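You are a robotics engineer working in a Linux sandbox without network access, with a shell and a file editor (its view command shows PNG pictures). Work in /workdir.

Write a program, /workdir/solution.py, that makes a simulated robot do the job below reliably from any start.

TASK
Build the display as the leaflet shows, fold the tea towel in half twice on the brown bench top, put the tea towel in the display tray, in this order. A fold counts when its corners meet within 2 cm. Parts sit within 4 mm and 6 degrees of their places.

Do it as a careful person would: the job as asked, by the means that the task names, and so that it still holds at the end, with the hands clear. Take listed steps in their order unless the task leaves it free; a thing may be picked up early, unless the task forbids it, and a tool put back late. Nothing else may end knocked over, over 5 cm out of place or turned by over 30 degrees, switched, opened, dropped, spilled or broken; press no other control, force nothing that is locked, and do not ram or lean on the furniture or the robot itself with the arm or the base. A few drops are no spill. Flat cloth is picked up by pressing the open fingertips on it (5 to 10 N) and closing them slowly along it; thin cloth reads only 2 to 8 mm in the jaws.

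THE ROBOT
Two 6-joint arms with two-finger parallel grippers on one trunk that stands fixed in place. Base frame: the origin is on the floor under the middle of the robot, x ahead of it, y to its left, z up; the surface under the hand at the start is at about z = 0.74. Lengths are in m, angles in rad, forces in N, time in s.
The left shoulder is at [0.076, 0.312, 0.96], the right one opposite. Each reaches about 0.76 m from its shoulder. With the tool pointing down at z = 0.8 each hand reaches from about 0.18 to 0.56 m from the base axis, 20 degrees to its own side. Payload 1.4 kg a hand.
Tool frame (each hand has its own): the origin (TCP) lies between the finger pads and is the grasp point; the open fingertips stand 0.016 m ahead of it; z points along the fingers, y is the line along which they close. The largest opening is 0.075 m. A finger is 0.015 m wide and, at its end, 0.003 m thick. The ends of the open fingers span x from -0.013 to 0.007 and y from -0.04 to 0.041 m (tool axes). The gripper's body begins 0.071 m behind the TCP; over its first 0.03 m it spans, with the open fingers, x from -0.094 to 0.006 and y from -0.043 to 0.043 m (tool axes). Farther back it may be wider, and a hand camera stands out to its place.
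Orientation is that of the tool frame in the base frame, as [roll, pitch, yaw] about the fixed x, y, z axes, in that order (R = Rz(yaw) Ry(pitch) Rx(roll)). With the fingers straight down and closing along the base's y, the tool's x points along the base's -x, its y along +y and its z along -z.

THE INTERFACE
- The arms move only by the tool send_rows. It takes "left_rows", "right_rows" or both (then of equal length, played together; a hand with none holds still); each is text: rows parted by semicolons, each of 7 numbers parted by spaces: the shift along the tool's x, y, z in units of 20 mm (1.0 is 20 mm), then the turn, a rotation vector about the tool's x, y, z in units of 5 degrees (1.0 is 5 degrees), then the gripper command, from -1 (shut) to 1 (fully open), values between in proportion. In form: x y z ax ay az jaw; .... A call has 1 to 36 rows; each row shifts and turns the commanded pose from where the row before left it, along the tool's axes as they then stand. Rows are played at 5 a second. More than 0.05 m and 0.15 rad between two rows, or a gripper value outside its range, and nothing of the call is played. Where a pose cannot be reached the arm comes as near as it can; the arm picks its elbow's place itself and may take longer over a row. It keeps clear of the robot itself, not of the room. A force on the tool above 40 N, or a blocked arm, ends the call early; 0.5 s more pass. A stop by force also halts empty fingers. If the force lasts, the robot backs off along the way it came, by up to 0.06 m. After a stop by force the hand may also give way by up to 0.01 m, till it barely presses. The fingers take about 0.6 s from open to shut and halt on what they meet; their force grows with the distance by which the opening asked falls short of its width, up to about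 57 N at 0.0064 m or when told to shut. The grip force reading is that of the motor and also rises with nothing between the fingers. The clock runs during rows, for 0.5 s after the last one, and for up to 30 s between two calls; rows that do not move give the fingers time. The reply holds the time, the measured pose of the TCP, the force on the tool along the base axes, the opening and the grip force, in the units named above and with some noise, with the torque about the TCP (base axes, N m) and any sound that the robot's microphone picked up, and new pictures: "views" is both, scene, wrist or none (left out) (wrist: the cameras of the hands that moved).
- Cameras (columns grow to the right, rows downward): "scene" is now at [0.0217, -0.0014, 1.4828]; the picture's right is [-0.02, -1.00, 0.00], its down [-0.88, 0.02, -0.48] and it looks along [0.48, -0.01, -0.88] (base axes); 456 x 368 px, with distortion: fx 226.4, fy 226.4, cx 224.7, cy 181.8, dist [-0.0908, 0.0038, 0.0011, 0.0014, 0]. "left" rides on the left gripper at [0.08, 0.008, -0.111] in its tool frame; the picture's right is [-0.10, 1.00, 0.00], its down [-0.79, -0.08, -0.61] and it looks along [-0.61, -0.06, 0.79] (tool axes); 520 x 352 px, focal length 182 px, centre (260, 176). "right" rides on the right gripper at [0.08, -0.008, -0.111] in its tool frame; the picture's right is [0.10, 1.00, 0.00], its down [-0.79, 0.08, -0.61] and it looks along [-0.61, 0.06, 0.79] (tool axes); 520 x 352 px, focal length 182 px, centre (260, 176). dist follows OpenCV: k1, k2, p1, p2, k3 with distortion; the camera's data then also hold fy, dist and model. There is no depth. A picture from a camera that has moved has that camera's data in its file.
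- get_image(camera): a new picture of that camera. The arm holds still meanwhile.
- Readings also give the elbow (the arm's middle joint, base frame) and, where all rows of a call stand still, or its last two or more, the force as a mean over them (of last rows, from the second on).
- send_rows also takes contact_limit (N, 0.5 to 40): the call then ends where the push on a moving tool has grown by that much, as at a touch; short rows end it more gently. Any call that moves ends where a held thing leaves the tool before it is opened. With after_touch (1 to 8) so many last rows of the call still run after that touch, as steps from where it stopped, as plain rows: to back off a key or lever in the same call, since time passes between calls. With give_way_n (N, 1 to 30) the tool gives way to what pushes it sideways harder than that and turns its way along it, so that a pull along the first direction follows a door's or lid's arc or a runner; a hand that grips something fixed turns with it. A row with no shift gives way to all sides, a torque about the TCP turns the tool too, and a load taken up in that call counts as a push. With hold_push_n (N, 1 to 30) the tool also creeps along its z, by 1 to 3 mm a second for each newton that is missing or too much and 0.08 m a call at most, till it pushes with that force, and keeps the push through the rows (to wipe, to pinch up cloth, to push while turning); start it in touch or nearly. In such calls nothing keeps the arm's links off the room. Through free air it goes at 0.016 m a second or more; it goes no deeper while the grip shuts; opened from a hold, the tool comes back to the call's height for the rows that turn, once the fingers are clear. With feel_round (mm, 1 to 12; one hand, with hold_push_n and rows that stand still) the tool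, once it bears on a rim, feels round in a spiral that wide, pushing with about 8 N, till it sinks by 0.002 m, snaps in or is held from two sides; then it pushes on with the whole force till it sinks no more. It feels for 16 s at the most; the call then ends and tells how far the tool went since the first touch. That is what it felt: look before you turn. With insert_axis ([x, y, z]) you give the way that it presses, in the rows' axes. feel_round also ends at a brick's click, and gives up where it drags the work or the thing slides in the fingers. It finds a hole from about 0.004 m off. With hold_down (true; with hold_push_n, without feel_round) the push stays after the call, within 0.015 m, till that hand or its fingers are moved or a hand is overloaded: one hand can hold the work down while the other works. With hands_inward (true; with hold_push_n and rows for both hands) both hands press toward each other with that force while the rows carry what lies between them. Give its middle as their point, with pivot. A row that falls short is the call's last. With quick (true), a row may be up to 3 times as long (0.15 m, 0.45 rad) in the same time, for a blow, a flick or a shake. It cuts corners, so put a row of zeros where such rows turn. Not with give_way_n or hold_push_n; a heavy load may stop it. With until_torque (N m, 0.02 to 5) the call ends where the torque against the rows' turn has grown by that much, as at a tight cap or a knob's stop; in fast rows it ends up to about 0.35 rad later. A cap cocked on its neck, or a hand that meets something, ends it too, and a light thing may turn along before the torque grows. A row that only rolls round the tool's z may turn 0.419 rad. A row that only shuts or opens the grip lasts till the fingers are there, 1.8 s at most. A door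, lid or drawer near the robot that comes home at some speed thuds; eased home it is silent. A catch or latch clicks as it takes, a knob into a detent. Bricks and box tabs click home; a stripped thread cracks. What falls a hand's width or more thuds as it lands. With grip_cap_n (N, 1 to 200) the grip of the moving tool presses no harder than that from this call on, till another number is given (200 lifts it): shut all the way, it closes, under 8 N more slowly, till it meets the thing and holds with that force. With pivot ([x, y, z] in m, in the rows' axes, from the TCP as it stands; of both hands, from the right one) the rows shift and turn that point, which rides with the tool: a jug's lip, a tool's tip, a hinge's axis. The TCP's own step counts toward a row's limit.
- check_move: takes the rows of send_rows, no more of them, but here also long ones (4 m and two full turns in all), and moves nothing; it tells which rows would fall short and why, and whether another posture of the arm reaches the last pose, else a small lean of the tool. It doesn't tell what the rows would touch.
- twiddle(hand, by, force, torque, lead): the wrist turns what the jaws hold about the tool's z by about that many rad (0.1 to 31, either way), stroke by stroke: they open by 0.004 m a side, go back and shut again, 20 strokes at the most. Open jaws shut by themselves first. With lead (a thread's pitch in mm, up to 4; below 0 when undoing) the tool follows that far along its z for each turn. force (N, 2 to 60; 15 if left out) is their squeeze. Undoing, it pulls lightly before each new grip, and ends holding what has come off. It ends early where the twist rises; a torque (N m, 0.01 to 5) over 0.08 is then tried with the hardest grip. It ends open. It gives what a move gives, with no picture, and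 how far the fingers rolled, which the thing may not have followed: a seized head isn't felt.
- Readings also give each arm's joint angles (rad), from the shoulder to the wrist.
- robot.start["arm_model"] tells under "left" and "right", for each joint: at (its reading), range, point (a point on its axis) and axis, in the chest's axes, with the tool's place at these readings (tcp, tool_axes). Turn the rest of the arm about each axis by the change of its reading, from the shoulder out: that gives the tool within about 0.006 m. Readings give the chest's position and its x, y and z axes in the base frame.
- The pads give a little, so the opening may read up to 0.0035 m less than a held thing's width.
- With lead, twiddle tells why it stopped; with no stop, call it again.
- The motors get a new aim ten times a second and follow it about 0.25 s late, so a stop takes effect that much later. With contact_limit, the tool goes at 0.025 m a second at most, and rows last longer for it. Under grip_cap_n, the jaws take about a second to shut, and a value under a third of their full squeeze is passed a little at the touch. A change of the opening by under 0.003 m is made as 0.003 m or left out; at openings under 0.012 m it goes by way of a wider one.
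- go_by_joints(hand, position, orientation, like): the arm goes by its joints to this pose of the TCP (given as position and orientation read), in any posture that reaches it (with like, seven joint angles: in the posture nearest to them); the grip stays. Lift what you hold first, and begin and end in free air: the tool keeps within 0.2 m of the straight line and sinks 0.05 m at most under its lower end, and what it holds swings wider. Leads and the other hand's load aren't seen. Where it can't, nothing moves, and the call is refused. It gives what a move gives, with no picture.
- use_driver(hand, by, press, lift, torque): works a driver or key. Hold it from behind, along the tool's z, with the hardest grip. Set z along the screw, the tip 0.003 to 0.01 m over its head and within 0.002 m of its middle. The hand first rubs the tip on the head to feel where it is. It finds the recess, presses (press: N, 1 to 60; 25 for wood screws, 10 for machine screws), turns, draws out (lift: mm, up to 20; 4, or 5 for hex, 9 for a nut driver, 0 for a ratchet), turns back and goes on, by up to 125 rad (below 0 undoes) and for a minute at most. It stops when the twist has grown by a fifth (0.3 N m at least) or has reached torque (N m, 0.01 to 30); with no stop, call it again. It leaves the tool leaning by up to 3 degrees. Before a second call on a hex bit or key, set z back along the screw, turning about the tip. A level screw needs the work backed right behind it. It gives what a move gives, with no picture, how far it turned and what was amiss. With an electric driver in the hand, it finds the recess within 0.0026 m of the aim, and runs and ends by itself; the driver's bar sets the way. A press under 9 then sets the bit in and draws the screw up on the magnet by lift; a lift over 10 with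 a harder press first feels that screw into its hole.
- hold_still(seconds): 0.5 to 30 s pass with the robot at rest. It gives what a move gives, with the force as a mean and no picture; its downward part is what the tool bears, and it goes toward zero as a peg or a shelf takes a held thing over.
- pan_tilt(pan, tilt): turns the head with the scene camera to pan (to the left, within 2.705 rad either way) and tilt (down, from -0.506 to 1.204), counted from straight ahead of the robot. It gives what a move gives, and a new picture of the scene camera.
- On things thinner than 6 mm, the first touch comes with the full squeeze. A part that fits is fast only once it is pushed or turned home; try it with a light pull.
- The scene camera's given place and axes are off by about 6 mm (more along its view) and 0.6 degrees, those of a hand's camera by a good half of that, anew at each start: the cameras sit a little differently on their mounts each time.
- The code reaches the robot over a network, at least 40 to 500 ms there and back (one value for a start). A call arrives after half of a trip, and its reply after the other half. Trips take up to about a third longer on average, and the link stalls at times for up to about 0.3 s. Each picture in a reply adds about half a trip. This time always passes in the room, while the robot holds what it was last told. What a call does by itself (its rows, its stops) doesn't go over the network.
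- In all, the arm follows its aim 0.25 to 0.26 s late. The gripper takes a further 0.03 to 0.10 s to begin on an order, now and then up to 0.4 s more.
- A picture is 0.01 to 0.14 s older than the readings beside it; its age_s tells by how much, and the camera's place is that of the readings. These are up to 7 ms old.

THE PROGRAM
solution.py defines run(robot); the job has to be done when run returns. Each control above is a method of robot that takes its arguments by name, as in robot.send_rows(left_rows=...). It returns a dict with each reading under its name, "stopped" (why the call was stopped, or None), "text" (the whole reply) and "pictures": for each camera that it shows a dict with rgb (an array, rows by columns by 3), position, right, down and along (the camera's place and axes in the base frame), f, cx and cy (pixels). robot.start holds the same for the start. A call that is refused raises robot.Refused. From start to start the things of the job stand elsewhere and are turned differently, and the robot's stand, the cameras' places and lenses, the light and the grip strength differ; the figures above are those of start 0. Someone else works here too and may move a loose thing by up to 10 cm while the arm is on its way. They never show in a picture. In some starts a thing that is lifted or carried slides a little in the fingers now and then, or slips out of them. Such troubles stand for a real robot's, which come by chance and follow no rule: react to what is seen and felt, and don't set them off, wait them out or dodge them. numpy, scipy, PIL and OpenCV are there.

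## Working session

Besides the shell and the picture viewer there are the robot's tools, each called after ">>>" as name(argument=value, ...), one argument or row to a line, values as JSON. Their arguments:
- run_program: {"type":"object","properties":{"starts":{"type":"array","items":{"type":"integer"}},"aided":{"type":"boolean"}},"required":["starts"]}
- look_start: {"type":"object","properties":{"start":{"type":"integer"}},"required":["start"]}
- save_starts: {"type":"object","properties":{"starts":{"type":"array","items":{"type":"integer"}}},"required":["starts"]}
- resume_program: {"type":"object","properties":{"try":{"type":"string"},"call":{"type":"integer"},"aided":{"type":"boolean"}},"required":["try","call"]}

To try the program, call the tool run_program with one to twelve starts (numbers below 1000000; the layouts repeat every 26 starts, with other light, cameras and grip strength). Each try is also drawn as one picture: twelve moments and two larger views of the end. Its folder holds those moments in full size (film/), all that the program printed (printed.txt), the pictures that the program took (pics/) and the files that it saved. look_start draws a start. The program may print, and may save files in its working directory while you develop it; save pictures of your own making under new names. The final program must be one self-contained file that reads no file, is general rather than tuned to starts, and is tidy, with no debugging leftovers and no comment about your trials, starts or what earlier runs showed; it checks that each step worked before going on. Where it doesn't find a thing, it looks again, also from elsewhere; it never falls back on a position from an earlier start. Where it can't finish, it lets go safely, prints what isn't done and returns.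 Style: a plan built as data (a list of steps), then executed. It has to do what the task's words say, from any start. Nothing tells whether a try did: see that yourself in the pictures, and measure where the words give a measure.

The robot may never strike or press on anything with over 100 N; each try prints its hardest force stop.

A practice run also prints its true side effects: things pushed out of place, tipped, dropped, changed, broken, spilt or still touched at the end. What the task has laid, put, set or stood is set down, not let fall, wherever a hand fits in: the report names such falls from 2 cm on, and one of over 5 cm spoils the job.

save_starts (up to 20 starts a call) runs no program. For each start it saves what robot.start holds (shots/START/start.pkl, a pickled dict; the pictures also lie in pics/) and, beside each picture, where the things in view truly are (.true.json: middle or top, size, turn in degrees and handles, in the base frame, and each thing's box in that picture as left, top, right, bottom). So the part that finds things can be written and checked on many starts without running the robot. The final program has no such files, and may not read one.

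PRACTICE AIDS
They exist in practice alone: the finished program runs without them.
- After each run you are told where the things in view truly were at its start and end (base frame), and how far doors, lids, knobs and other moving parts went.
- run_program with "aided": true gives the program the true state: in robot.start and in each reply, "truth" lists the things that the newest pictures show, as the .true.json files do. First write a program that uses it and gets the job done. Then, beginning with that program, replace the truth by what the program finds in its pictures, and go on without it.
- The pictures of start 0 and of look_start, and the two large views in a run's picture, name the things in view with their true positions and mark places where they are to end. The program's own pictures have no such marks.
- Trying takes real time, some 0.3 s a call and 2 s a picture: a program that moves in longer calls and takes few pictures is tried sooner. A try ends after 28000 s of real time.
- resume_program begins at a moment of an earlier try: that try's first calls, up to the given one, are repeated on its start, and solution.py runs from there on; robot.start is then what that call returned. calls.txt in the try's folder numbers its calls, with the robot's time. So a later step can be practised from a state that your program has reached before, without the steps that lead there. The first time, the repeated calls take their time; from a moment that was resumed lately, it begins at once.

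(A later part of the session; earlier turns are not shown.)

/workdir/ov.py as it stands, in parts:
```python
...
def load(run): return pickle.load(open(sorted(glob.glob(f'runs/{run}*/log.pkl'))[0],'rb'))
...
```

>>> run_program(
  starts=[156,158,161,166,168,175,183,186,189,196,202,207],
  aided=true,
)

```text
start 156: the program ran to its end; ended at 421 s after 177 calls; force stops 0; side effects: none; picture: runs/055_start156/film.png
truly, at the start (base frame, m): display tray middle [0.516, -0.34, 0.754], turned -53.0 degrees; sign post middle [0.56, 0.523, 0.799], turned 166.0 degrees; sign post middle [0.549, 0.48, 0.799], turned 166.0 degrees; dark green sign middle [0.363, 0.565, 0.765], turned 139.0 degrees; cream label block middle [0.317, 0.4, 0.763], turned -12.0 degrees; little woven hoop middle [0.534, 0.417, 0.788], turned -104.0 degrees; tea towel middle [0.445, 0.11, 0.741], its own corners [[0.279, -0.123, 0.741], [0.596, -0.127, 0.745], [0.604, 0.335, 0.741], [0.287, 0.338, 0.741]], 100% lying open; brown bench top top [0.63, 0.1, 0.74], turned -90.0 degrees; display tray top [0.506, -0.348, 0.745], turned -53.0 degrees; post block middle [0.546, 0.465, 0.751], turned -104.0 degrees
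truly, at the end (base frame, m): display tray middle [0.427, -0.387, 0.754], turned -91.0 degrees; tea towel middle [0.457, -0.001, 0.746], its own corners [[0.524, -0.113, 0.741], [0.527, -0.111, 0.751], [0.534, -0.109, 0.743], [0.535, -0.106, 0.741]], 28% lying open
11:26 12:46 13:60 14:74  a -18 -4 d137/127 d139/128 d140/129 d141/131 d141/131 d142/132 d142/133 d142/133 w 2.4 2.1 L0.3 s125  117 F1 W8 7,3 -5,4 t17 0.52
15:117 16:131  a 14 4 i16 i15 m2 d86/94 d86/94 d86/94 d86/94 d86/94 d86/94 d86/93 d86/93 w 1.8 7.3 L0.8 s125  176 F2 W13 -11,-7 -7,-2 -3,-2 1,3 t29 0.28 0321
calls 177 sim 421s real 670s cpu 31s

start 158: the program ran to its end; ended at 561 s after 246 calls; force stops 1, the hardest at 40 N; side effects: none; picture: runs/055_start158/film.png
truly, at the start (base frame, m): display tray middle [0.507, -0.542, 0.754], turned 55.0 degrees; sign post middle [0.467, 0.33, 0.799], turned 172.0 degrees; sign post middle [0.46, 0.286, 0.799], turned 172.0 degrees; dark green sign middle [0.323, 0.237, 0.765], turned -122.0 degrees; cream label block middle [0.66, 0.181, 0.763], turned 156.0 degrees; little woven hoop middle [0.451, 0.221, 0.788], turned -98.0 degrees; tea towel middle [0.445, -0.09, 0.741], its own corners [[0.279, -0.323, 0.741], [0.596, -0.327, 0.745], [0.604, 0.135, 0.741], [0.287, 0.138, 0.741]], 100% lying open; brown bench top top [0.63, -0.1, 0.74], turned -90.0 degrees; display tray top [0.517, -0.549, 0.745], turned 55.0 degrees; post block middle [0.458, 0.271, 0.751], turned -98.0 degrees
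truly, at the end (base frame, m): display tray middle [0.433, -0.605, 0.754], turned -91.0 degrees; dark green sign middle [0.323, 0.237, 0.765], turned -122.0 degrees; tea towel middle [0.452, 0.008, 0.746], its own corners [[0.503, -0.113, 0.741], [0.527, -0.086, 0.751], [0.535, -0.1, 0.742], [0.536, -0.098, 0.741]], 28% lying open; brown bench top top [0.63, -0.1, 0.74], turned -90.0 degrees
11:26 12:62 13:77 14:91  a -23 -5 d141/128 d141/129 d141/130 d142/130 d142/131 d142/131 d142/132 d142/131 w 6.1 3.1 L0.3 s125  134 F1 W24 2,12 -21,10 t28 0.52
15:134 16:148  a 6 1 i22 i23 m-2 d86/92 d86/92 d86/92 d86/92 d86/92 d86/92 d86/91 [182 row 3 (left hand): 40 N ]Trouble when trying to fold the towel again: stopped in row 3 (left hand): the force on the tool passed its limit at 40 N (the readings are from after the stop); the commanded pose is now the measured one
 a 2 - i26 i27 m-3 i27 m1 d90/79 d90/79 d90/79 d90/79 d90/79 d90/79 d90/79 d90/79 w 6.5 3.7 L0.8 s125  245 F2 W37 -33,-15 -8,14 -24,-27 1,2 t29 0.28 0321
calls 246 sim 561s real 817s cpu 41s

start 161: the program ran to its end; ended at 481 s after 202 calls; force stops 0; side effects: none; picture: runs/055_start161/film.png
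truly, at the start (base frame, m): display tray middle [0.487, -0.419, 0.754], turned 94.0 degrees; sign post middle [0.598, 0.338, 0.799], turned 147.0 degrees; sign post middle [0.574, 0.3, 0.799], turned 147.0 degrees; dark green sign middle [0.434, 0.357, 0.765], turned -108.0 degrees; cream label block middle [0.314, 0.221, 0.763], turned 167.0 degrees; little woven hoop middle [0.539, 0.246, 0.788], turned -123.0 degrees; tea towel middle [0.445, -0.04, 0.741], its own corners [[0.279, -0.273, 0.741], [0.596, -0.277, 0.745], [0.604, 0.185, 0.741], [0.287, 0.188, 0.741]], 100% lying open; brown bench top top [0.63, -0.05, 0.74], turned -90.0 degrees; display tray top [0.499, -0.418, 0.745], turned 94.0 degrees; post block middle [0.566, 0.287, 0.751], turned -123.0 degrees
truly, at the end (base frame, m): display tray middle [0.417, -0.547, 0.754], turned -90.0 degrees; tea towel middle [0.477, 0.013, 0.747], its own corners [[0.554, -0.071, 0.741], [0.552, -0.084, 0.751], [0.546, -0.115, 0.741], [0.558, -0.091, 0.741]], 28% lying open; brown bench top top [0.63, -0.05, 0.74], turned -90.0 degrees
11:26 12:62 13:76 14:90  a -16 -8 d145/134 d145/136 d145/137 d145/137 d145/137 d144/137 d144/137 d144/137 w 2.2 2.2 L0.3 s125  133 F1 W17 -3,0 -15,-1 t20 0.51
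15:133 16:147  a 13 5 i22 i21 m5 i21 m0 d83/92 d83/92 d83/92 d82/92 d82/92 d82/92 d82/92 d82/92 w 5.2 2.6 L0.8 s125  201 F2 W44 -4,20 6,31 2,13 12,24 t43 0.28 0231
calls 202 sim 481s real 785s cpu 35s

start 166: the program ran to its end; ended at 422 s after 189 calls; force stops 0; side effects: none; picture: runs/055_start166/film.png
truly, at the start (base frame, m): display tray middle [0.45, -0.376, 0.754], turned -89.0 degrees; sign post middle [0.483, 0.508, 0.799], turned -142.0 degrees; sign post middle [0.511, 0.472, 0.799], turned -142.0 degrees; dark green sign middle [0.341, 0.399, 0.765], turned -24.0 degrees; cream label block middle [0.305, 0.569, 0.763], turned -94.0 degrees; little woven hoop middle [0.551, 0.421, 0.788], turned -52.0 degrees; tea towel middle [0.414, 0.072, 0.741], its own corners [[0.237, -0.152, 0.741], [0.553, -0.172, 0.745], [0.584, 0.288, 0.741], [0.268, 0.308, 0.741]], 100% lying open; brown bench top top [0.58, 0.05, 0.74], turned -90.0 degrees; display tray top [0.438, -0.376, 0.745], turned -89.0 degrees; post block middle [0.52, 0.46, 0.751], turned -52.0 degrees
truly, at the end (base frame, m): tea towel middle [0.456, 0.006, 0.748], its own corners [[0.54, -0.073, 0.741], [0.545, -0.092, 0.749], [0.55, -0.094, 0.741], [0.548, -0.076, 0.742]], 28% lying open; brown bench top top [0.58, 0.05, 0.74], turned -90.0 degrees
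11:26 12:57 13:71 14:85  a -18 -8 d136/134 d137/135 d138/135 d138/135 d139/136 d139/136 d140/136 d139/136 w 2.2 1.7 L0.3 s125  128 F1 W9 7,4 -2,5 t29 0.52
15:128 16:142  a 11 4 i10 i11 m-0 d84/101 d85/101 d85/100 d84/100 d84/100 d85/100 d83/99 d83/99 w 2.2 5.3 L0.8 s125  188 F2 W23 -8,3 -5,2 -5,19 -2,18 t34 0.28 0231
calls 189 sim 422s real 628s cpu 36s

start 168: the program ran to its end; ended at 434 s after 192 calls; force stops 0; side effects: none; picture: runs/055_start168/film.png
truly, at the start (base frame, m): display tray middle [0.426, -0.482, 0.754], turned 85.0 degrees; sign post middle [0.509, 0.353, 0.799], turned 156.0 degrees; sign post middle [0.49, 0.312, 0.799], turned 156.0 degrees; dark green sign middle [0.321, 0.248, 0.765], turned -9.0 degrees; cream label block middle [0.272, 0.389, 0.763], turned 69.0 degrees; little woven hoop middle [0.464, 0.252, 0.788], turned -114.0 degrees; tea towel middle [0.395, -0.04, 0.741], its own corners [[0.229, -0.273, 0.741], [0.546, -0.277, 0.745], [0.554, 0.185, 0.741], [0.237, 0.188, 0.741]], 100% lying open; brown bench top top [0.58, -0.05, 0.74], turned -90.0 degrees; display tray top [0.438, -0.483, 0.745], turned 85.0 degrees; post block middle [0.484, 0.298, 0.751], turned -114.0 degrees
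truly, at the end (base frame, m): tea towel middle [0.449, 0.037, 0.752], its own corners [[0.514, -0.07, 0.741], [0.511, -0.057, 0.751], [0.527, -0.064, 0.744], [0.52, -0.08, 0.743]], 26% lying open; brown bench top top [0.58, -0.05, 0.74], turned -90.0 degrees
11:24 12:61 13:75 14:89  a -20 -5 d141/137 d142/138 d143/140 d143/140 d144/141 d144/141 d144/140 d144/140 w 2.2 2.5 L0.3 s125  132 F1 W5 -2,2 1,1 t27 0.52
15:132 16:146  a 16 -0 i15 i16 m-1 d83/97 d83/97 d83/97 d83/97 d83/97 d83/97 d82/97 d82/97 w 3.6 2.5 L0.8 s125  191 F2 W25 -6,9 -16,6 3,-13 -7,-16 t40 0.26 0321
calls 192 sim 434s real 651s cpu 36s

start 175: the program ran to its end; ended at 375 s after 177 calls; force stops 0; side effects: none; picture: runs/055_start175/film.png
truly, at the start (base frame, m): display tray middle [0.517, -0.351, 0.754], turned 17.0 degrees; sign post middle [0.555, 0.574, 0.799], turned -170.0 degrees; sign post middle [0.563, 0.53, 0.799], turned -170.0 degrees; dark green sign middle [0.475, 0.463, 0.765], turned -85.0 degrees; cream label block middle [0.295, 0.384, 0.763], turned 15.0 degrees; little woven hoop middle [0.574, 0.466, 0.788], turned -80.0 degrees; tea towel middle [0.495, 0.118, 0.741], its own corners [[0.347, -0.127, 0.741], [0.663, -0.107, 0.745], [0.637, 0.354, 0.741], [0.321, 0.334, 0.741]], 100% lying open; brown bench top top [0.63, 0.1, 0.74], turned -90.0 degrees; display tray top [0.52, -0.362, 0.745], turned 17.0 degrees; post block middle [0.565, 0.515, 0.751], turned -80.0 degrees
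truly, at the end (base frame, m): display tray middle [0.428, -0.402, 0.754], turned -90.0 degrees; tea towel middle [0.486, -0.01, 0.749], its own corners [[0.558, -0.114, 0.741], [0.548, -0.113, 0.751], [0.563, -0.116, 0.744], [0.567, -0.12, 0.742]], 26% lying open
11:26 12:45 13:59 14:73  a -19 -4 d143/129 d144/130 d144/130 d144/131 d145/131 d145/132 d145/133 d145/133 w 2.2 2.2 L0.6 s125  116 F1 W6 0,1 -3,0 t18 0.53
15:116 16:130  a 6 6 i15 i16 m-1 d85/96 d86/97 d85/97 d84/96 d84/96 d84/96 d84/97 d84/97 w 1.9 2.4 L0.8 s125  176 F2 W22 -8,5 -14,3 10,-1 4,-3 t41 0.26 0321
calls 177 sim 375s real 603s cpu 32s

start 183: the program ran to its end; ended at 411 s after 188 calls; force stops 0; side effects: none; picture: runs/055_start183/film.png
truly, at the start (base frame, m): display tray middle [0.551, -0.407, 0.754], turned 26.0 degrees; sign post middle [0.496, 0.45, 0.799], turned -173.0 degrees; sign post middle [0.502, 0.405, 0.799], turned -173.0 degrees; dark green sign middle [0.62, 0.601, 0.765], turned -9.0 degrees; cream label block middle [0.385, 0.36, 0.763], turned -76.0 degrees; little woven hoop middle [0.51, 0.341, 0.788], turned -83.0 degrees; tea towel middle [0.541, 0.031, 0.741], its own corners [[0.374, -0.201, 0.741], [0.691, -0.206, 0.745], [0.701, 0.255, 0.741], [0.384, 0.26, 0.741]], 100% lying open; brown bench top top [0.68, 0.05, 0.74], turned -90.0 degrees; display tray top [0.556, -0.418, 0.745], turned 26.0 degrees; post block middle [0.504, 0.39, 0.751], turned -83.0 degrees
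truly, at the end (base frame, m): display tray middle [0.459, -0.477, 0.754], turned -94.0 degrees; tea towel middle [0.473, 0.01, 0.747], its own corners [[0.547, -0.097, 0.741], [0.547, -0.086, 0.751], [0.55, -0.098, 0.744], [0.552, -0.103, 0.743]], 27% lying open; brown bench top top [0.68, 0.05, 0.74], turned -90.0 degrees
11:26 12:49 13:63 14:77  a -14 -3 d137/134 d138/134 d139/135 d139/135 d140/135 d140/135 d141/135 d141/135 w 2.2 2.2 L0.6 s125  120 F1 W5 -3,2 -3,1 t18 0.53
15:120 16:134  a 8 8 i18 i18 m3 i18 m-1 d85/96 d86/96 d86/96 d85/97 d85/96 d85/96 d85/96 d85/96 w 3.2 4.5 L0.8 s125  187 F2 W19 -5,5 -3,12 0,-11 2,-4 t42 0.27 0321
calls 188 sim 411s real 619s cpu 30s

start 186: the program ran to its end; ended at 556 s after 273 calls; force stops 0; side effects: none; picture: runs/055_start186/film.png
truly, at the start (base frame, m): display tray middle [0.487, -0.455, 0.754], turned 38.0 degrees; sign post middle [0.514, 0.461, 0.799], turned 179.0 degrees; sign post middle [0.513, 0.416, 0.799], turned 179.0 degrees; dark green sign middle [0.467, 0.554, 0.765], turned -179.0 degrees; cream label block middle [0.303, 0.294, 0.763], turned -129.0 degrees; little woven hoop middle [0.512, 0.351, 0.788], turned -91.0 degrees; tea towel middle [0.474, -0.019, 0.741], its own corners [[0.286, -0.234, 0.741], [0.6, -0.27, 0.745], [0.655, 0.188, 0.741], [0.34, 0.224, 0.741]], 100% lying open; brown bench top top [0.63, 0.0, 0.74], turned -90.0 degrees; display tray top [0.494, -0.464, 0.745], turned 38.0 degrees; post block middle [0.513, 0.401, 0.751], turned -91.0 degrees
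truly, at the end (base frame, m): tea towel middle [0.468, -0.003, 0.751], its own corners [[0.535, -0.109, 0.741], [0.498, -0.116, 0.75], [0.543, -0.113, 0.741], [0.517, -0.121, 0.741]], 27% lying open; brown bench top top [0.63, 0.0, 0.74], turned -90.0 degrees
11:26 12:65 13:79 14:93  a -19 -6 d138/132 d139/132 d139/132 d140/132 d140/132 d141/133 d141/133 d141/133 w 2.3 2.6 L0.6 s125  136 F1 W8 0,2 -6,1 t18 0.52
15:136 16:150  a 8 3 i19 i19 m2 d87/92 d87/92 d86/92 d86/92 d86/93 d86/93 d87/92 d87/92 w 0.0 0.0 L0.8 s125Trouble when trying to fold the towel again: the fingers have not caught the towel
 a 10 3 i20 i19 m2 d89/92 d90/92 d89/91 d89/90 d88/91 d88/91 d88/91 d88/91 w 0.0 3.1 L0.8 s125Trouble when trying to fold the towel again: the fingers have not caught the towel
 a 13 - i20 i22 m1 d88/87 d88/86 d88/86 d87/85 d87/84 d87/84 d87/84 d87/84 w 6.2 8.0 L0.8 s125  272 F2 W45 18,11 -45,-3 37,7 -26,-7 t43 0.27 0231
calls 273 sim 556s real 844s cpu 45s

start 189: the program ran to its end; ended at 409 s after 195 calls; force stops 0; side effects: none; picture: runs/055_start189/film.png
truly, at the start (base frame, m): display tray middle [0.54, -0.397, 0.754], turned 119.0 degrees; sign post middle [0.475, 0.465, 0.799], turned 168.0 degrees; sign post middle [0.466, 0.421, 0.799], turned 168.0 degrees; dark green sign middle [0.368, 0.418, 0.765], turned -106.0 degrees; cream label block middle [0.707, 0.38, 0.763], turned 108.0 degrees; little woven hoop middle [0.452, 0.357, 0.788], turned -102.0 degrees; tea towel middle [0.445, 0.06, 0.741], its own corners [[0.279, -0.173, 0.741], [0.596, -0.177, 0.745], [0.604, 0.285, 0.741], [0.287, 0.288, 0.741]], 100% lying open; brown bench top top [0.63, 0.05, 0.74], turned -90.0 degrees; display tray top [0.55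, -0.391, 0.745], turned 119.0 degrees; post block middle [0.463, 0.406, 0.751], turned -102.0 degrees
truly, at the end (base frame, m): display tray middle [0.406, -0.445, 0.754], turned -89.0 degrees; tea towel middle [0.46, 0.014, 0.753], its own corners [[0.514, -0.006, 0.741], [0.539, -0.068, 0.748], [0.56, -0.108, 0.741], [0.55, -0.088, 0.741]], 29% lying open; brown bench top top [0.63, 0.05, 0.74], turned -90.0 degrees
11:26 12:62 13:76 14:90  a -15 -3 d140/139 d140/140 d141/141 d141/141 d141/141 d141/142 d142/142 d142/142 w 2.2 2.2 L0.3 s125  133 F1 W7 -2,0 -4,0 t19 0.53
15:133 16:147  a 12 7 i19 i18 m2 d90/94 d90/94 d90/94 d90/93 d89/93 d90/93 d90/93 d90/93 w 2.0 3.3 L0.8 s125  194 F2 W111 -36,81 -21,39 -25,62 -10,20 t43 0.29 0231
calls 195 sim 409s real 621s cpu 37s

start 196: the program ran to its end; ended at 404 s after 196 calls; force stops 0; side effects: none; picture: runs/055_start196/film.png
truly, at the start (base frame, m): display tray middle [0.549, -0.425, 0.754], turned 86.0 degrees; sign post middle [0.517, 0.368, 0.799], turned 180.0 degrees; sign post middle [0.517, 0.323, 0.799], turned 180.0 degrees; dark green sign middle [0.338, 0.4, 0.765], turned 83.0 degrees; cream label block middle [0.651, 0.366, 0.763], turned -142.0 degrees; little woven hoop middle [0.517, 0.258, 0.788], turned -90.0 degrees; tea towel middle [0.445, -0.04, 0.741], its own corners [[0.279, -0.273, 0.741], [0.596, -0.277, 0.745], [0.604, 0.185, 0.741], [0.287, 0.188, 0.741]], 100% lying open; brown bench top top [0.63, -0.05, 0.74], turned -90.0 degrees; post block middle [0.517, 0.308, 0.751], turned -90.0 degrees
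truly, at the end (base frame, m): display tray middle [0.428, -0.54, 0.754], turned -90.0 degrees; tea towel middle [0.483, -0.001, 0.746], its own corners [[0.55, -0.115, 0.741], [0.553, -0.105, 0.751], [0.561, -0.103, 0.743], [0.562, -0.109, 0.741]], 27% lying open; brown bench top top [0.63, -0.05, 0.74], turned -90.0 degrees
11:26 12:64 13:78 14:92  a -21 -0 d135/135 d136/136 d136/136 d138/138 d137/138 d138/138 d138/138 d138/138 w 2.1 2.1 L0.3 s125  135 F1 W8 7,4 0,6 t28 0.5
15:135 16:149  a 11 8 i11 m0 d84/99 d83/99 d83/99 d83/99 d83/99 d83/99 d83/98 d83/98 w 6.7 6.7 L0.8 s125  195 F2 W16 -12,-6 -8,-2 -3,-10 1,-6 t38 0.27 0321
calls 196 sim 404s real 610s cpu 34s

start 202: the program ran to its end; ended at 557 s after 289 calls; force stops 0; side effects: none; picture: runs/055_start202/film.png
truly, at the start (base frame, m): display tray middle [0.493, -0.347, 0.754], turned -9.0 degrees; sign post middle [0.448, 0.517, 0.799], turned -149.0 degrees; sign post middle [0.472, 0.479, 0.799], turned -149.0 degrees; dark green sign middle [0.431, 0.616, 0.765], turned 8.0 degrees; cream label block middle [0.296, 0.44, 0.763], turned -83.0 degrees; little woven hoop middle [0.506, 0.423, 0.788], turned -59.0 degrees; tea towel middle [0.464, 0.094, 0.741], its own corners [[0.298, -0.139, 0.741], [0.615, -0.143, 0.745], [0.623, 0.319, 0.741], [0.306, 0.322, 0.741]], 100% lying open; brown bench top top [0.63, 0.1, 0.74], turned -90.0 degrees; display tray top [0.491, -0.359, 0.745], turned -9.0 degrees; post block middle [0.48, 0.466, 0.751], turned -59.0 degrees
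truly, at the end (base frame, m): display tray middle [0.422, -0.418, 0.754], turned -91.0 degrees; tea towel middle [0.482, 0.034, 0.748], its own corners [[0.508, -0.15, 0.741], [0.517, -0.088, 0.746], [0.632, 0.082, 0.741], [0.484, 0.034, 0.741]], 40% lying open; brown bench top top [0.63, 0.1, 0.74], turned -90.0 degrees
11:26 12:44 13:58 14:72  a -13 -9 d139/133 d140/134 d141/134 d141/135 d142/135 d142/136 d142/136 d142/136 w 6.2 3.2 L0.3 s125  115 F1 W7 7,-1 5,-1 t16 0.53
15:115 16:129  a 18 4 i9 m0 d88/99 d88/99 d89/98 d88/98 d88/97 d88/96 d87/96 d88/96 w 0.0 6.8 L0.8 s125Trouble when trying to fold the towel again: the fingers have not caught the towel
 a 16 2 i8 i8 m2 d95/93 d95/93 d95/93 d94/93 d94/93 d94/93 d94/93 d94/93 w 0.6 8.4 L0.8 s125Trouble when trying to fold the towel again: the fingers have not caught the towel
 a 12 4 i9 m-2 d94/92 d93/92 d94/93 d93/93 d93/92 d93/93 d92/92 d92/92 w 0.0 7.6 L0.8 s125Trouble when trying to fold the towel again: the fingers have not caught the towel
 a 19 -6 i9 i13 m1 d93/89 d92/89 d92/89 d92/88 d93/89 d93/88 d92/88 d92/88 w 3.6 2.2 L0.8 s125  288 F2 W263 24,-184 -114,-169 -9,-62 -148,-48 t32 0.4 0231
calls 289 sim 557s real 847s cpu 50s

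start 207: the program ran to its end; ended at 378 s after 177 calls; force stops 0; side effects: none; picture: runs/055_start207/film.png
truly, at the start (base frame, m): display tray middle [0.484, -0.41, 0.754], turned -53.0 degrees; sign post middle [0.585, 0.515, 0.799], turned -173.0 degrees; sign post middle [0.591, 0.471, 0.799], turned -173.0 degrees; dark green sign middle [0.343, 0.491, 0.765], turned -102.0 degrees; cream label block middle [0.478, 0.444, 0.763], turned 141.0 degrees; little woven hoop middle [0.598, 0.406, 0.788], turned -83.0 degrees; tea towel middle [0.497, 0.075, 0.741], its own corners [[0.341, -0.165, 0.741], [0.658, -0.155, 0.745], [0.647, 0.306, 0.741], [0.33, 0.297, 0.741]], 100% lying open; brown bench top top [0.68, 0.05, 0.74], turned -90.0 degrees; display tray top [0.475, -0.417, 0.745], turned -53.0 degrees; post block middle [0.592, 0.456, 0.751], turned -83.0 degrees
truly, at the end (base frame, m): display tray middle [0.468, -0.435, 0.754], turned -90.0 degrees; tea towel middle [0.483, 0.005, 0.751], its own corners [[0.529, -0.089, 0.741], [0.562, -0.088, 0.751], [0.556, -0.108, 0.741], [0.551, -0.106, 0.741]], 24% lying open; brown bench top top [0.68, 0.05, 0.74], turned -90.0 degrees
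11:29 12:46 13:60 14:74  a -16 -4 d144/132 d145/134 d146/134 d147/135 d147/135 d147/136 d147/136 d147/136 w 6.9 2.3 L0.6 s125  117 F1 W5 -1,0 2,0 t28 0.52
15:117 16:131  a 6 5 i15 i15 m1 d87/93 d87/93 d88/93 d87/94 d87/94 d87/94 d87/93 d87/93 w 2.0 1.7 L0.8 s125  176 F2 W34 -22,17 6,20 -33,-1 -5,2 t44 0.24 0231
calls 177 sim 378s real 549s cpu 35s
```

```bash
cd /workdir; python3 - <<'E'
import pickle,glob
for r in sorted(glob.glob('runs/0[3-5]*')):
    try: L=pickle.load(open(r+'/log.pkl','rb'))
    except: continue
    t=[(e['n'],x[1]) for e in L if e['cam']=='right' for x in e['notes'] if not isinstance(x,str) and x[0]==2]
    if t: print(r[5:],t)
E
ls runs | sed 's/_start.*//' | uniq -c | tr '\n' ' '; ls exp /tmp/src_* -d
```

```text
036_start0 [(171, 'down'), (174, 'shut'), (177, 0), (181, 2), (187, 5), (191, 6), (194, 'open')]
037_start27 [(168, 'down'), (171, 'shut'), (174, 0), (178, 2), (184, 5), (188, 6), (191, 'open')]
037_start45 [(165, 'down'), (168, 'shut'), (171, 0), (175, 2), (181, 5), (185, 6), (188, 'open')]
037_start83 [(165, 'down'), (168, 'shut'), (171, 0), (175, 2), (181, 5), (185, 6), (188, 'open')]
037_start98 [(152, 'down'), (155, 'shut'), (158, 0), (162, 2), (168, 5), (172, 6), (175, 'open')]
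038_start12 [(177, 'down'), (185, 'shut'), (188, 0), (192, 2), (198, 5), (202, 6), (205, 'open')]
038_start35 [(167, 'down'), (175, 'shut'), (178, 0), (182, 2), (188, 5), (192, 6), (195, 'open')]
038_start38 [(176, 'down'), (181, 'shut'), (184, 0), (188, 2), (194, 5), (198, 6), (201, 'open')]
038_start5 [(179, 'down'), (184, 'shut'), (187, 0), (191, 2), (197, 5), (201, 6), (204, 'open')]
038_start64 [(181, 'down'), (186, 'shut'), (189, 0), (193, 2), (199, 5), (203, 6), (206, 'open')]
038_start71 [(188, 'down'), (196, 'shut'), (199, 0), (203, 2), (209, 5), (213, 6), (216, 'open')]
041_start5 [(179, 'down'), (197, 'shut'), (200, 0), (204, 2), (210, 5), (214, 6), (217, 'open')]
042_start5 [(179, 'down'), (197, 'shut'), (200, 0), (204, 2), (210, 5), (214, 6), (217, 'open')]
043_start5 [(179, 'down'), (197, 'shut'), (200, 0), (204, 2), (210, 5), (214, 6), (217, 'open')]
044_start104 [(200, 'down'), (203, 'shut'), (208, 2), (214, 6), (217, 'open')]
044_start109 [(214, 'down'), (217, 'shut'), (222, 2), (228, 6), (231, 'open')]
044_start116 [(242, 'down'), (245, 'shut'), (250, 2), (256, 6), (259, 'open')]
044_start123 [(201, 'down'), (204, 'shut'), (222, 'down'), (225, 'shut'), (230, 2), (236, 6), (239, 'open')]
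044_start134 [(210, 'down'), (213, 'shut'), (218, 2), (224, 6), (227, 'open')]
044_start137 [(200, 'down'), (203, 'shut'), (208, 2), (214, 6), (217, 'open')]
044_start139 [(185, 'down'), (188, 'shut'), (206, 'down'), (209, 'shut'), (227, 'down'), (230, 'shut'), (235, 2), (241, 6), (244, 'open')]
044_start144 [(216, 'down'), (219, 'shut'), (224, 2), (230, 6), (233, 'open')]
044_start150 [(186, 'down'), (189, 'shut'), (194, 2), (200, 6), (203, 'open')]
045_start156 [(197, 'down'), (201, 'shut'), (206, 2), (210, 4), (214, 6), (217, 'open')]
045_start158 [(209, 'down'), (213, 'shut'), (218, 2), (222, 4), (226, 6), (229, 'open')]
045_start161 [(221, 'down'), (225, 'shut'), (245, 'down'), (249, 'shut'), (254, 2), (258, 4), (262, 6), (265, 'open')]
045_start164 [(192, 'down'), (196, 'shut'), (201, 2), (205, 4), (209, 6), (212, 'open')]
045_start175 [(234, 'down'), (238, 'shut'), (243, 2), (247, 4), (251, 6), (254, 'open')]
045_start189 [(213, 'down'), (217, 'shut'), (222, 2), (226, 4), (230, 6), (233, 'open')]
045_start196 [(237, 'down'), (241, 'shut'), (246, 2), (250, 4), (254, 6), (257, 'open')]
045_start202 [(220, 'down'), (224, 'shut'), (229, 2), (233, 4), (237, 6), (240, 'open')]
045_start204 [(215, 'down'), (219, 'shut'), (224, 2), (228, 4), (232, 6), (235, 'open')]
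046_start156 [(186, 'down'), (191, 'shut'), (196, 2), (200, 4), (204, 6), (207, 'open')]
046_start161 [(200, 'down'), (207, 'shut'), (212, 2), (216, 4), (220, 6), (223, 'open')]
046_start164 [(191, 'down'), (197, 'shut'), (217, 'down'), (221, 'shut'), (226, 2), (230, 4), (234, 6), (237, 'open')]
046_start175 [(204, 'down'), (208, 'shut'), (226, 'down'), (232, 'shut'), (237, 2), (241, 4), (245, 6), (248, 'open')]
046_start186 [(197, 'down'), (201, 'shut'), (206, 2), (210, 4), (214, 6), (217, 'open')]
046_start189 [(197, 'down'), (202, 'shut'), (207, 2), (211, 4), (215, 6), (218, 'open')]
046_start196 [(202, 'down'), (208, 'shut'), (213, 2), (217, 4), (221, 6), (224, 'open')]
046_start204 [(206, 'down'), (210, 'shut'), (215, 2), (219, 4), (223, 6), (226, 'open')]
047_start156 [(186, 'down'), (190, 'k1'), (194, 'k3'), (198, 'k5'), (203, 'k7'), (208, 'shut'), (213, 2), (217, 4), (221, 6), (224, 'open')]
048_start156 [(205, 'down'), (217, 'shut'), (221, 1), (225, 3), (228, 4), (231, 5), (234, 'open')]
048_start158 [(259, 'down'), (270, 'shut'), (274, 1), (278, 3), (281, 4), (284, 5), (287, 'open')]
048_start161 [(219, 'down'), (230, 'shut'), (234, 1), (238, 3), (241, 4), (244, 5), (247, 'open')]
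048_start166 [(216, 'down'), (228, 'shut'), (232, 1), (236, 3), (239, 4), (242, 5), (245, 'open')]
048_start168 [(229, 'down'), (240, 'shut'), (244, 1), (248, 3), (251, 4), (254, 5), (257, 'open')]
048_start175 [(218, 'down'), (230, 'shut'), (234, 1), (238, 3), (241, 4), (244, 5), (247, 'open')]
048_start183 [(259, 'down'), (270, 'shut'), (274, 1), (278, 3), (281, 4), (284, 5), (287, 'open')]
048_start189 [(219, 'down'), (231, 'shut'), (235, 1), (239, 3), (242, 4), (245, 5), (248, 'open')]
048_start196 [(225, 'down'), (235, 'shut'), (239, 1), (243, 3), (246, 4), (249, 5), (252, 'open')]
048_start202 [(220, 'down'), (230, 'shut'), (248, 'down'), (258, 'shut'), (262, 1), (266, 3), (269, 4), (272, 5), (275, 'open')]
048_start207 [(202, 'down'), (212, 'shut'), (216, 1), (220, 3), (223, 4), (226, 5), (229, 'open')]
053_start156 [(280, 'shut'), (285, 2), (291, 'open')]
053_start158 [(298, 'shut'), (303, 2), (309, 'open')]
053_start161 [(285, 'shut'), (315, 'shut'), (320, 2), (326, 'open')]
053_start166 [(265, 'shut'), (270, 2), (276, 'open')]
053_start168 [(282, 'shut'), (287, 2), (293, 'open')]
053_start175 [(268, 'shut'), (301, 'shut'), (306, 2), (312, 'open')]
053_start183 [(268, 'shut'), (273, 2), (279, 'open')]
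053_start186 [(399, 'shut'), (404, 2), (410, 'open')]
053_start189 [(309, 'shut'), (314, 2), (320, 'open')]
053_start196 [(296, 'shut'), (301, 2), (307, 'open')]
053_start202 [(284, 'shut'), (289, 2), (295, 'open')]
053_start207 [(309, 'shut'), (314, 2), (320, 'open')]
      1 002       1 004       1 005       2 006       3 007       1 008       1 009       3 010       1 011       8 012       1 013       1 014       1 015       1 016       1 017       1 018       1 019       1 020       4 021       4 022       3 023       4 024       1 025       4 026       1 027       1 028       8 029       6 030       8 031       8 032       8 033       6 034       8 035      12 036      10 037      12 038       1 039       1 040       1 041       1 042       1 043      12 044      12 045      12 046       1 047      12 048      12 049      12 050      12 051      12 052      12 053       1 054      12 055 /tmp/src_0800
/tmp/src_0915
/tmp/src_1120
/tmp/src_1130
/tmp/src_1230
/tmp/src_1330
/tmp/src_1430
/tmp/src_1545
/tmp/src_1700
/tmp/src_1850
/tmp/src_1930
exp
```

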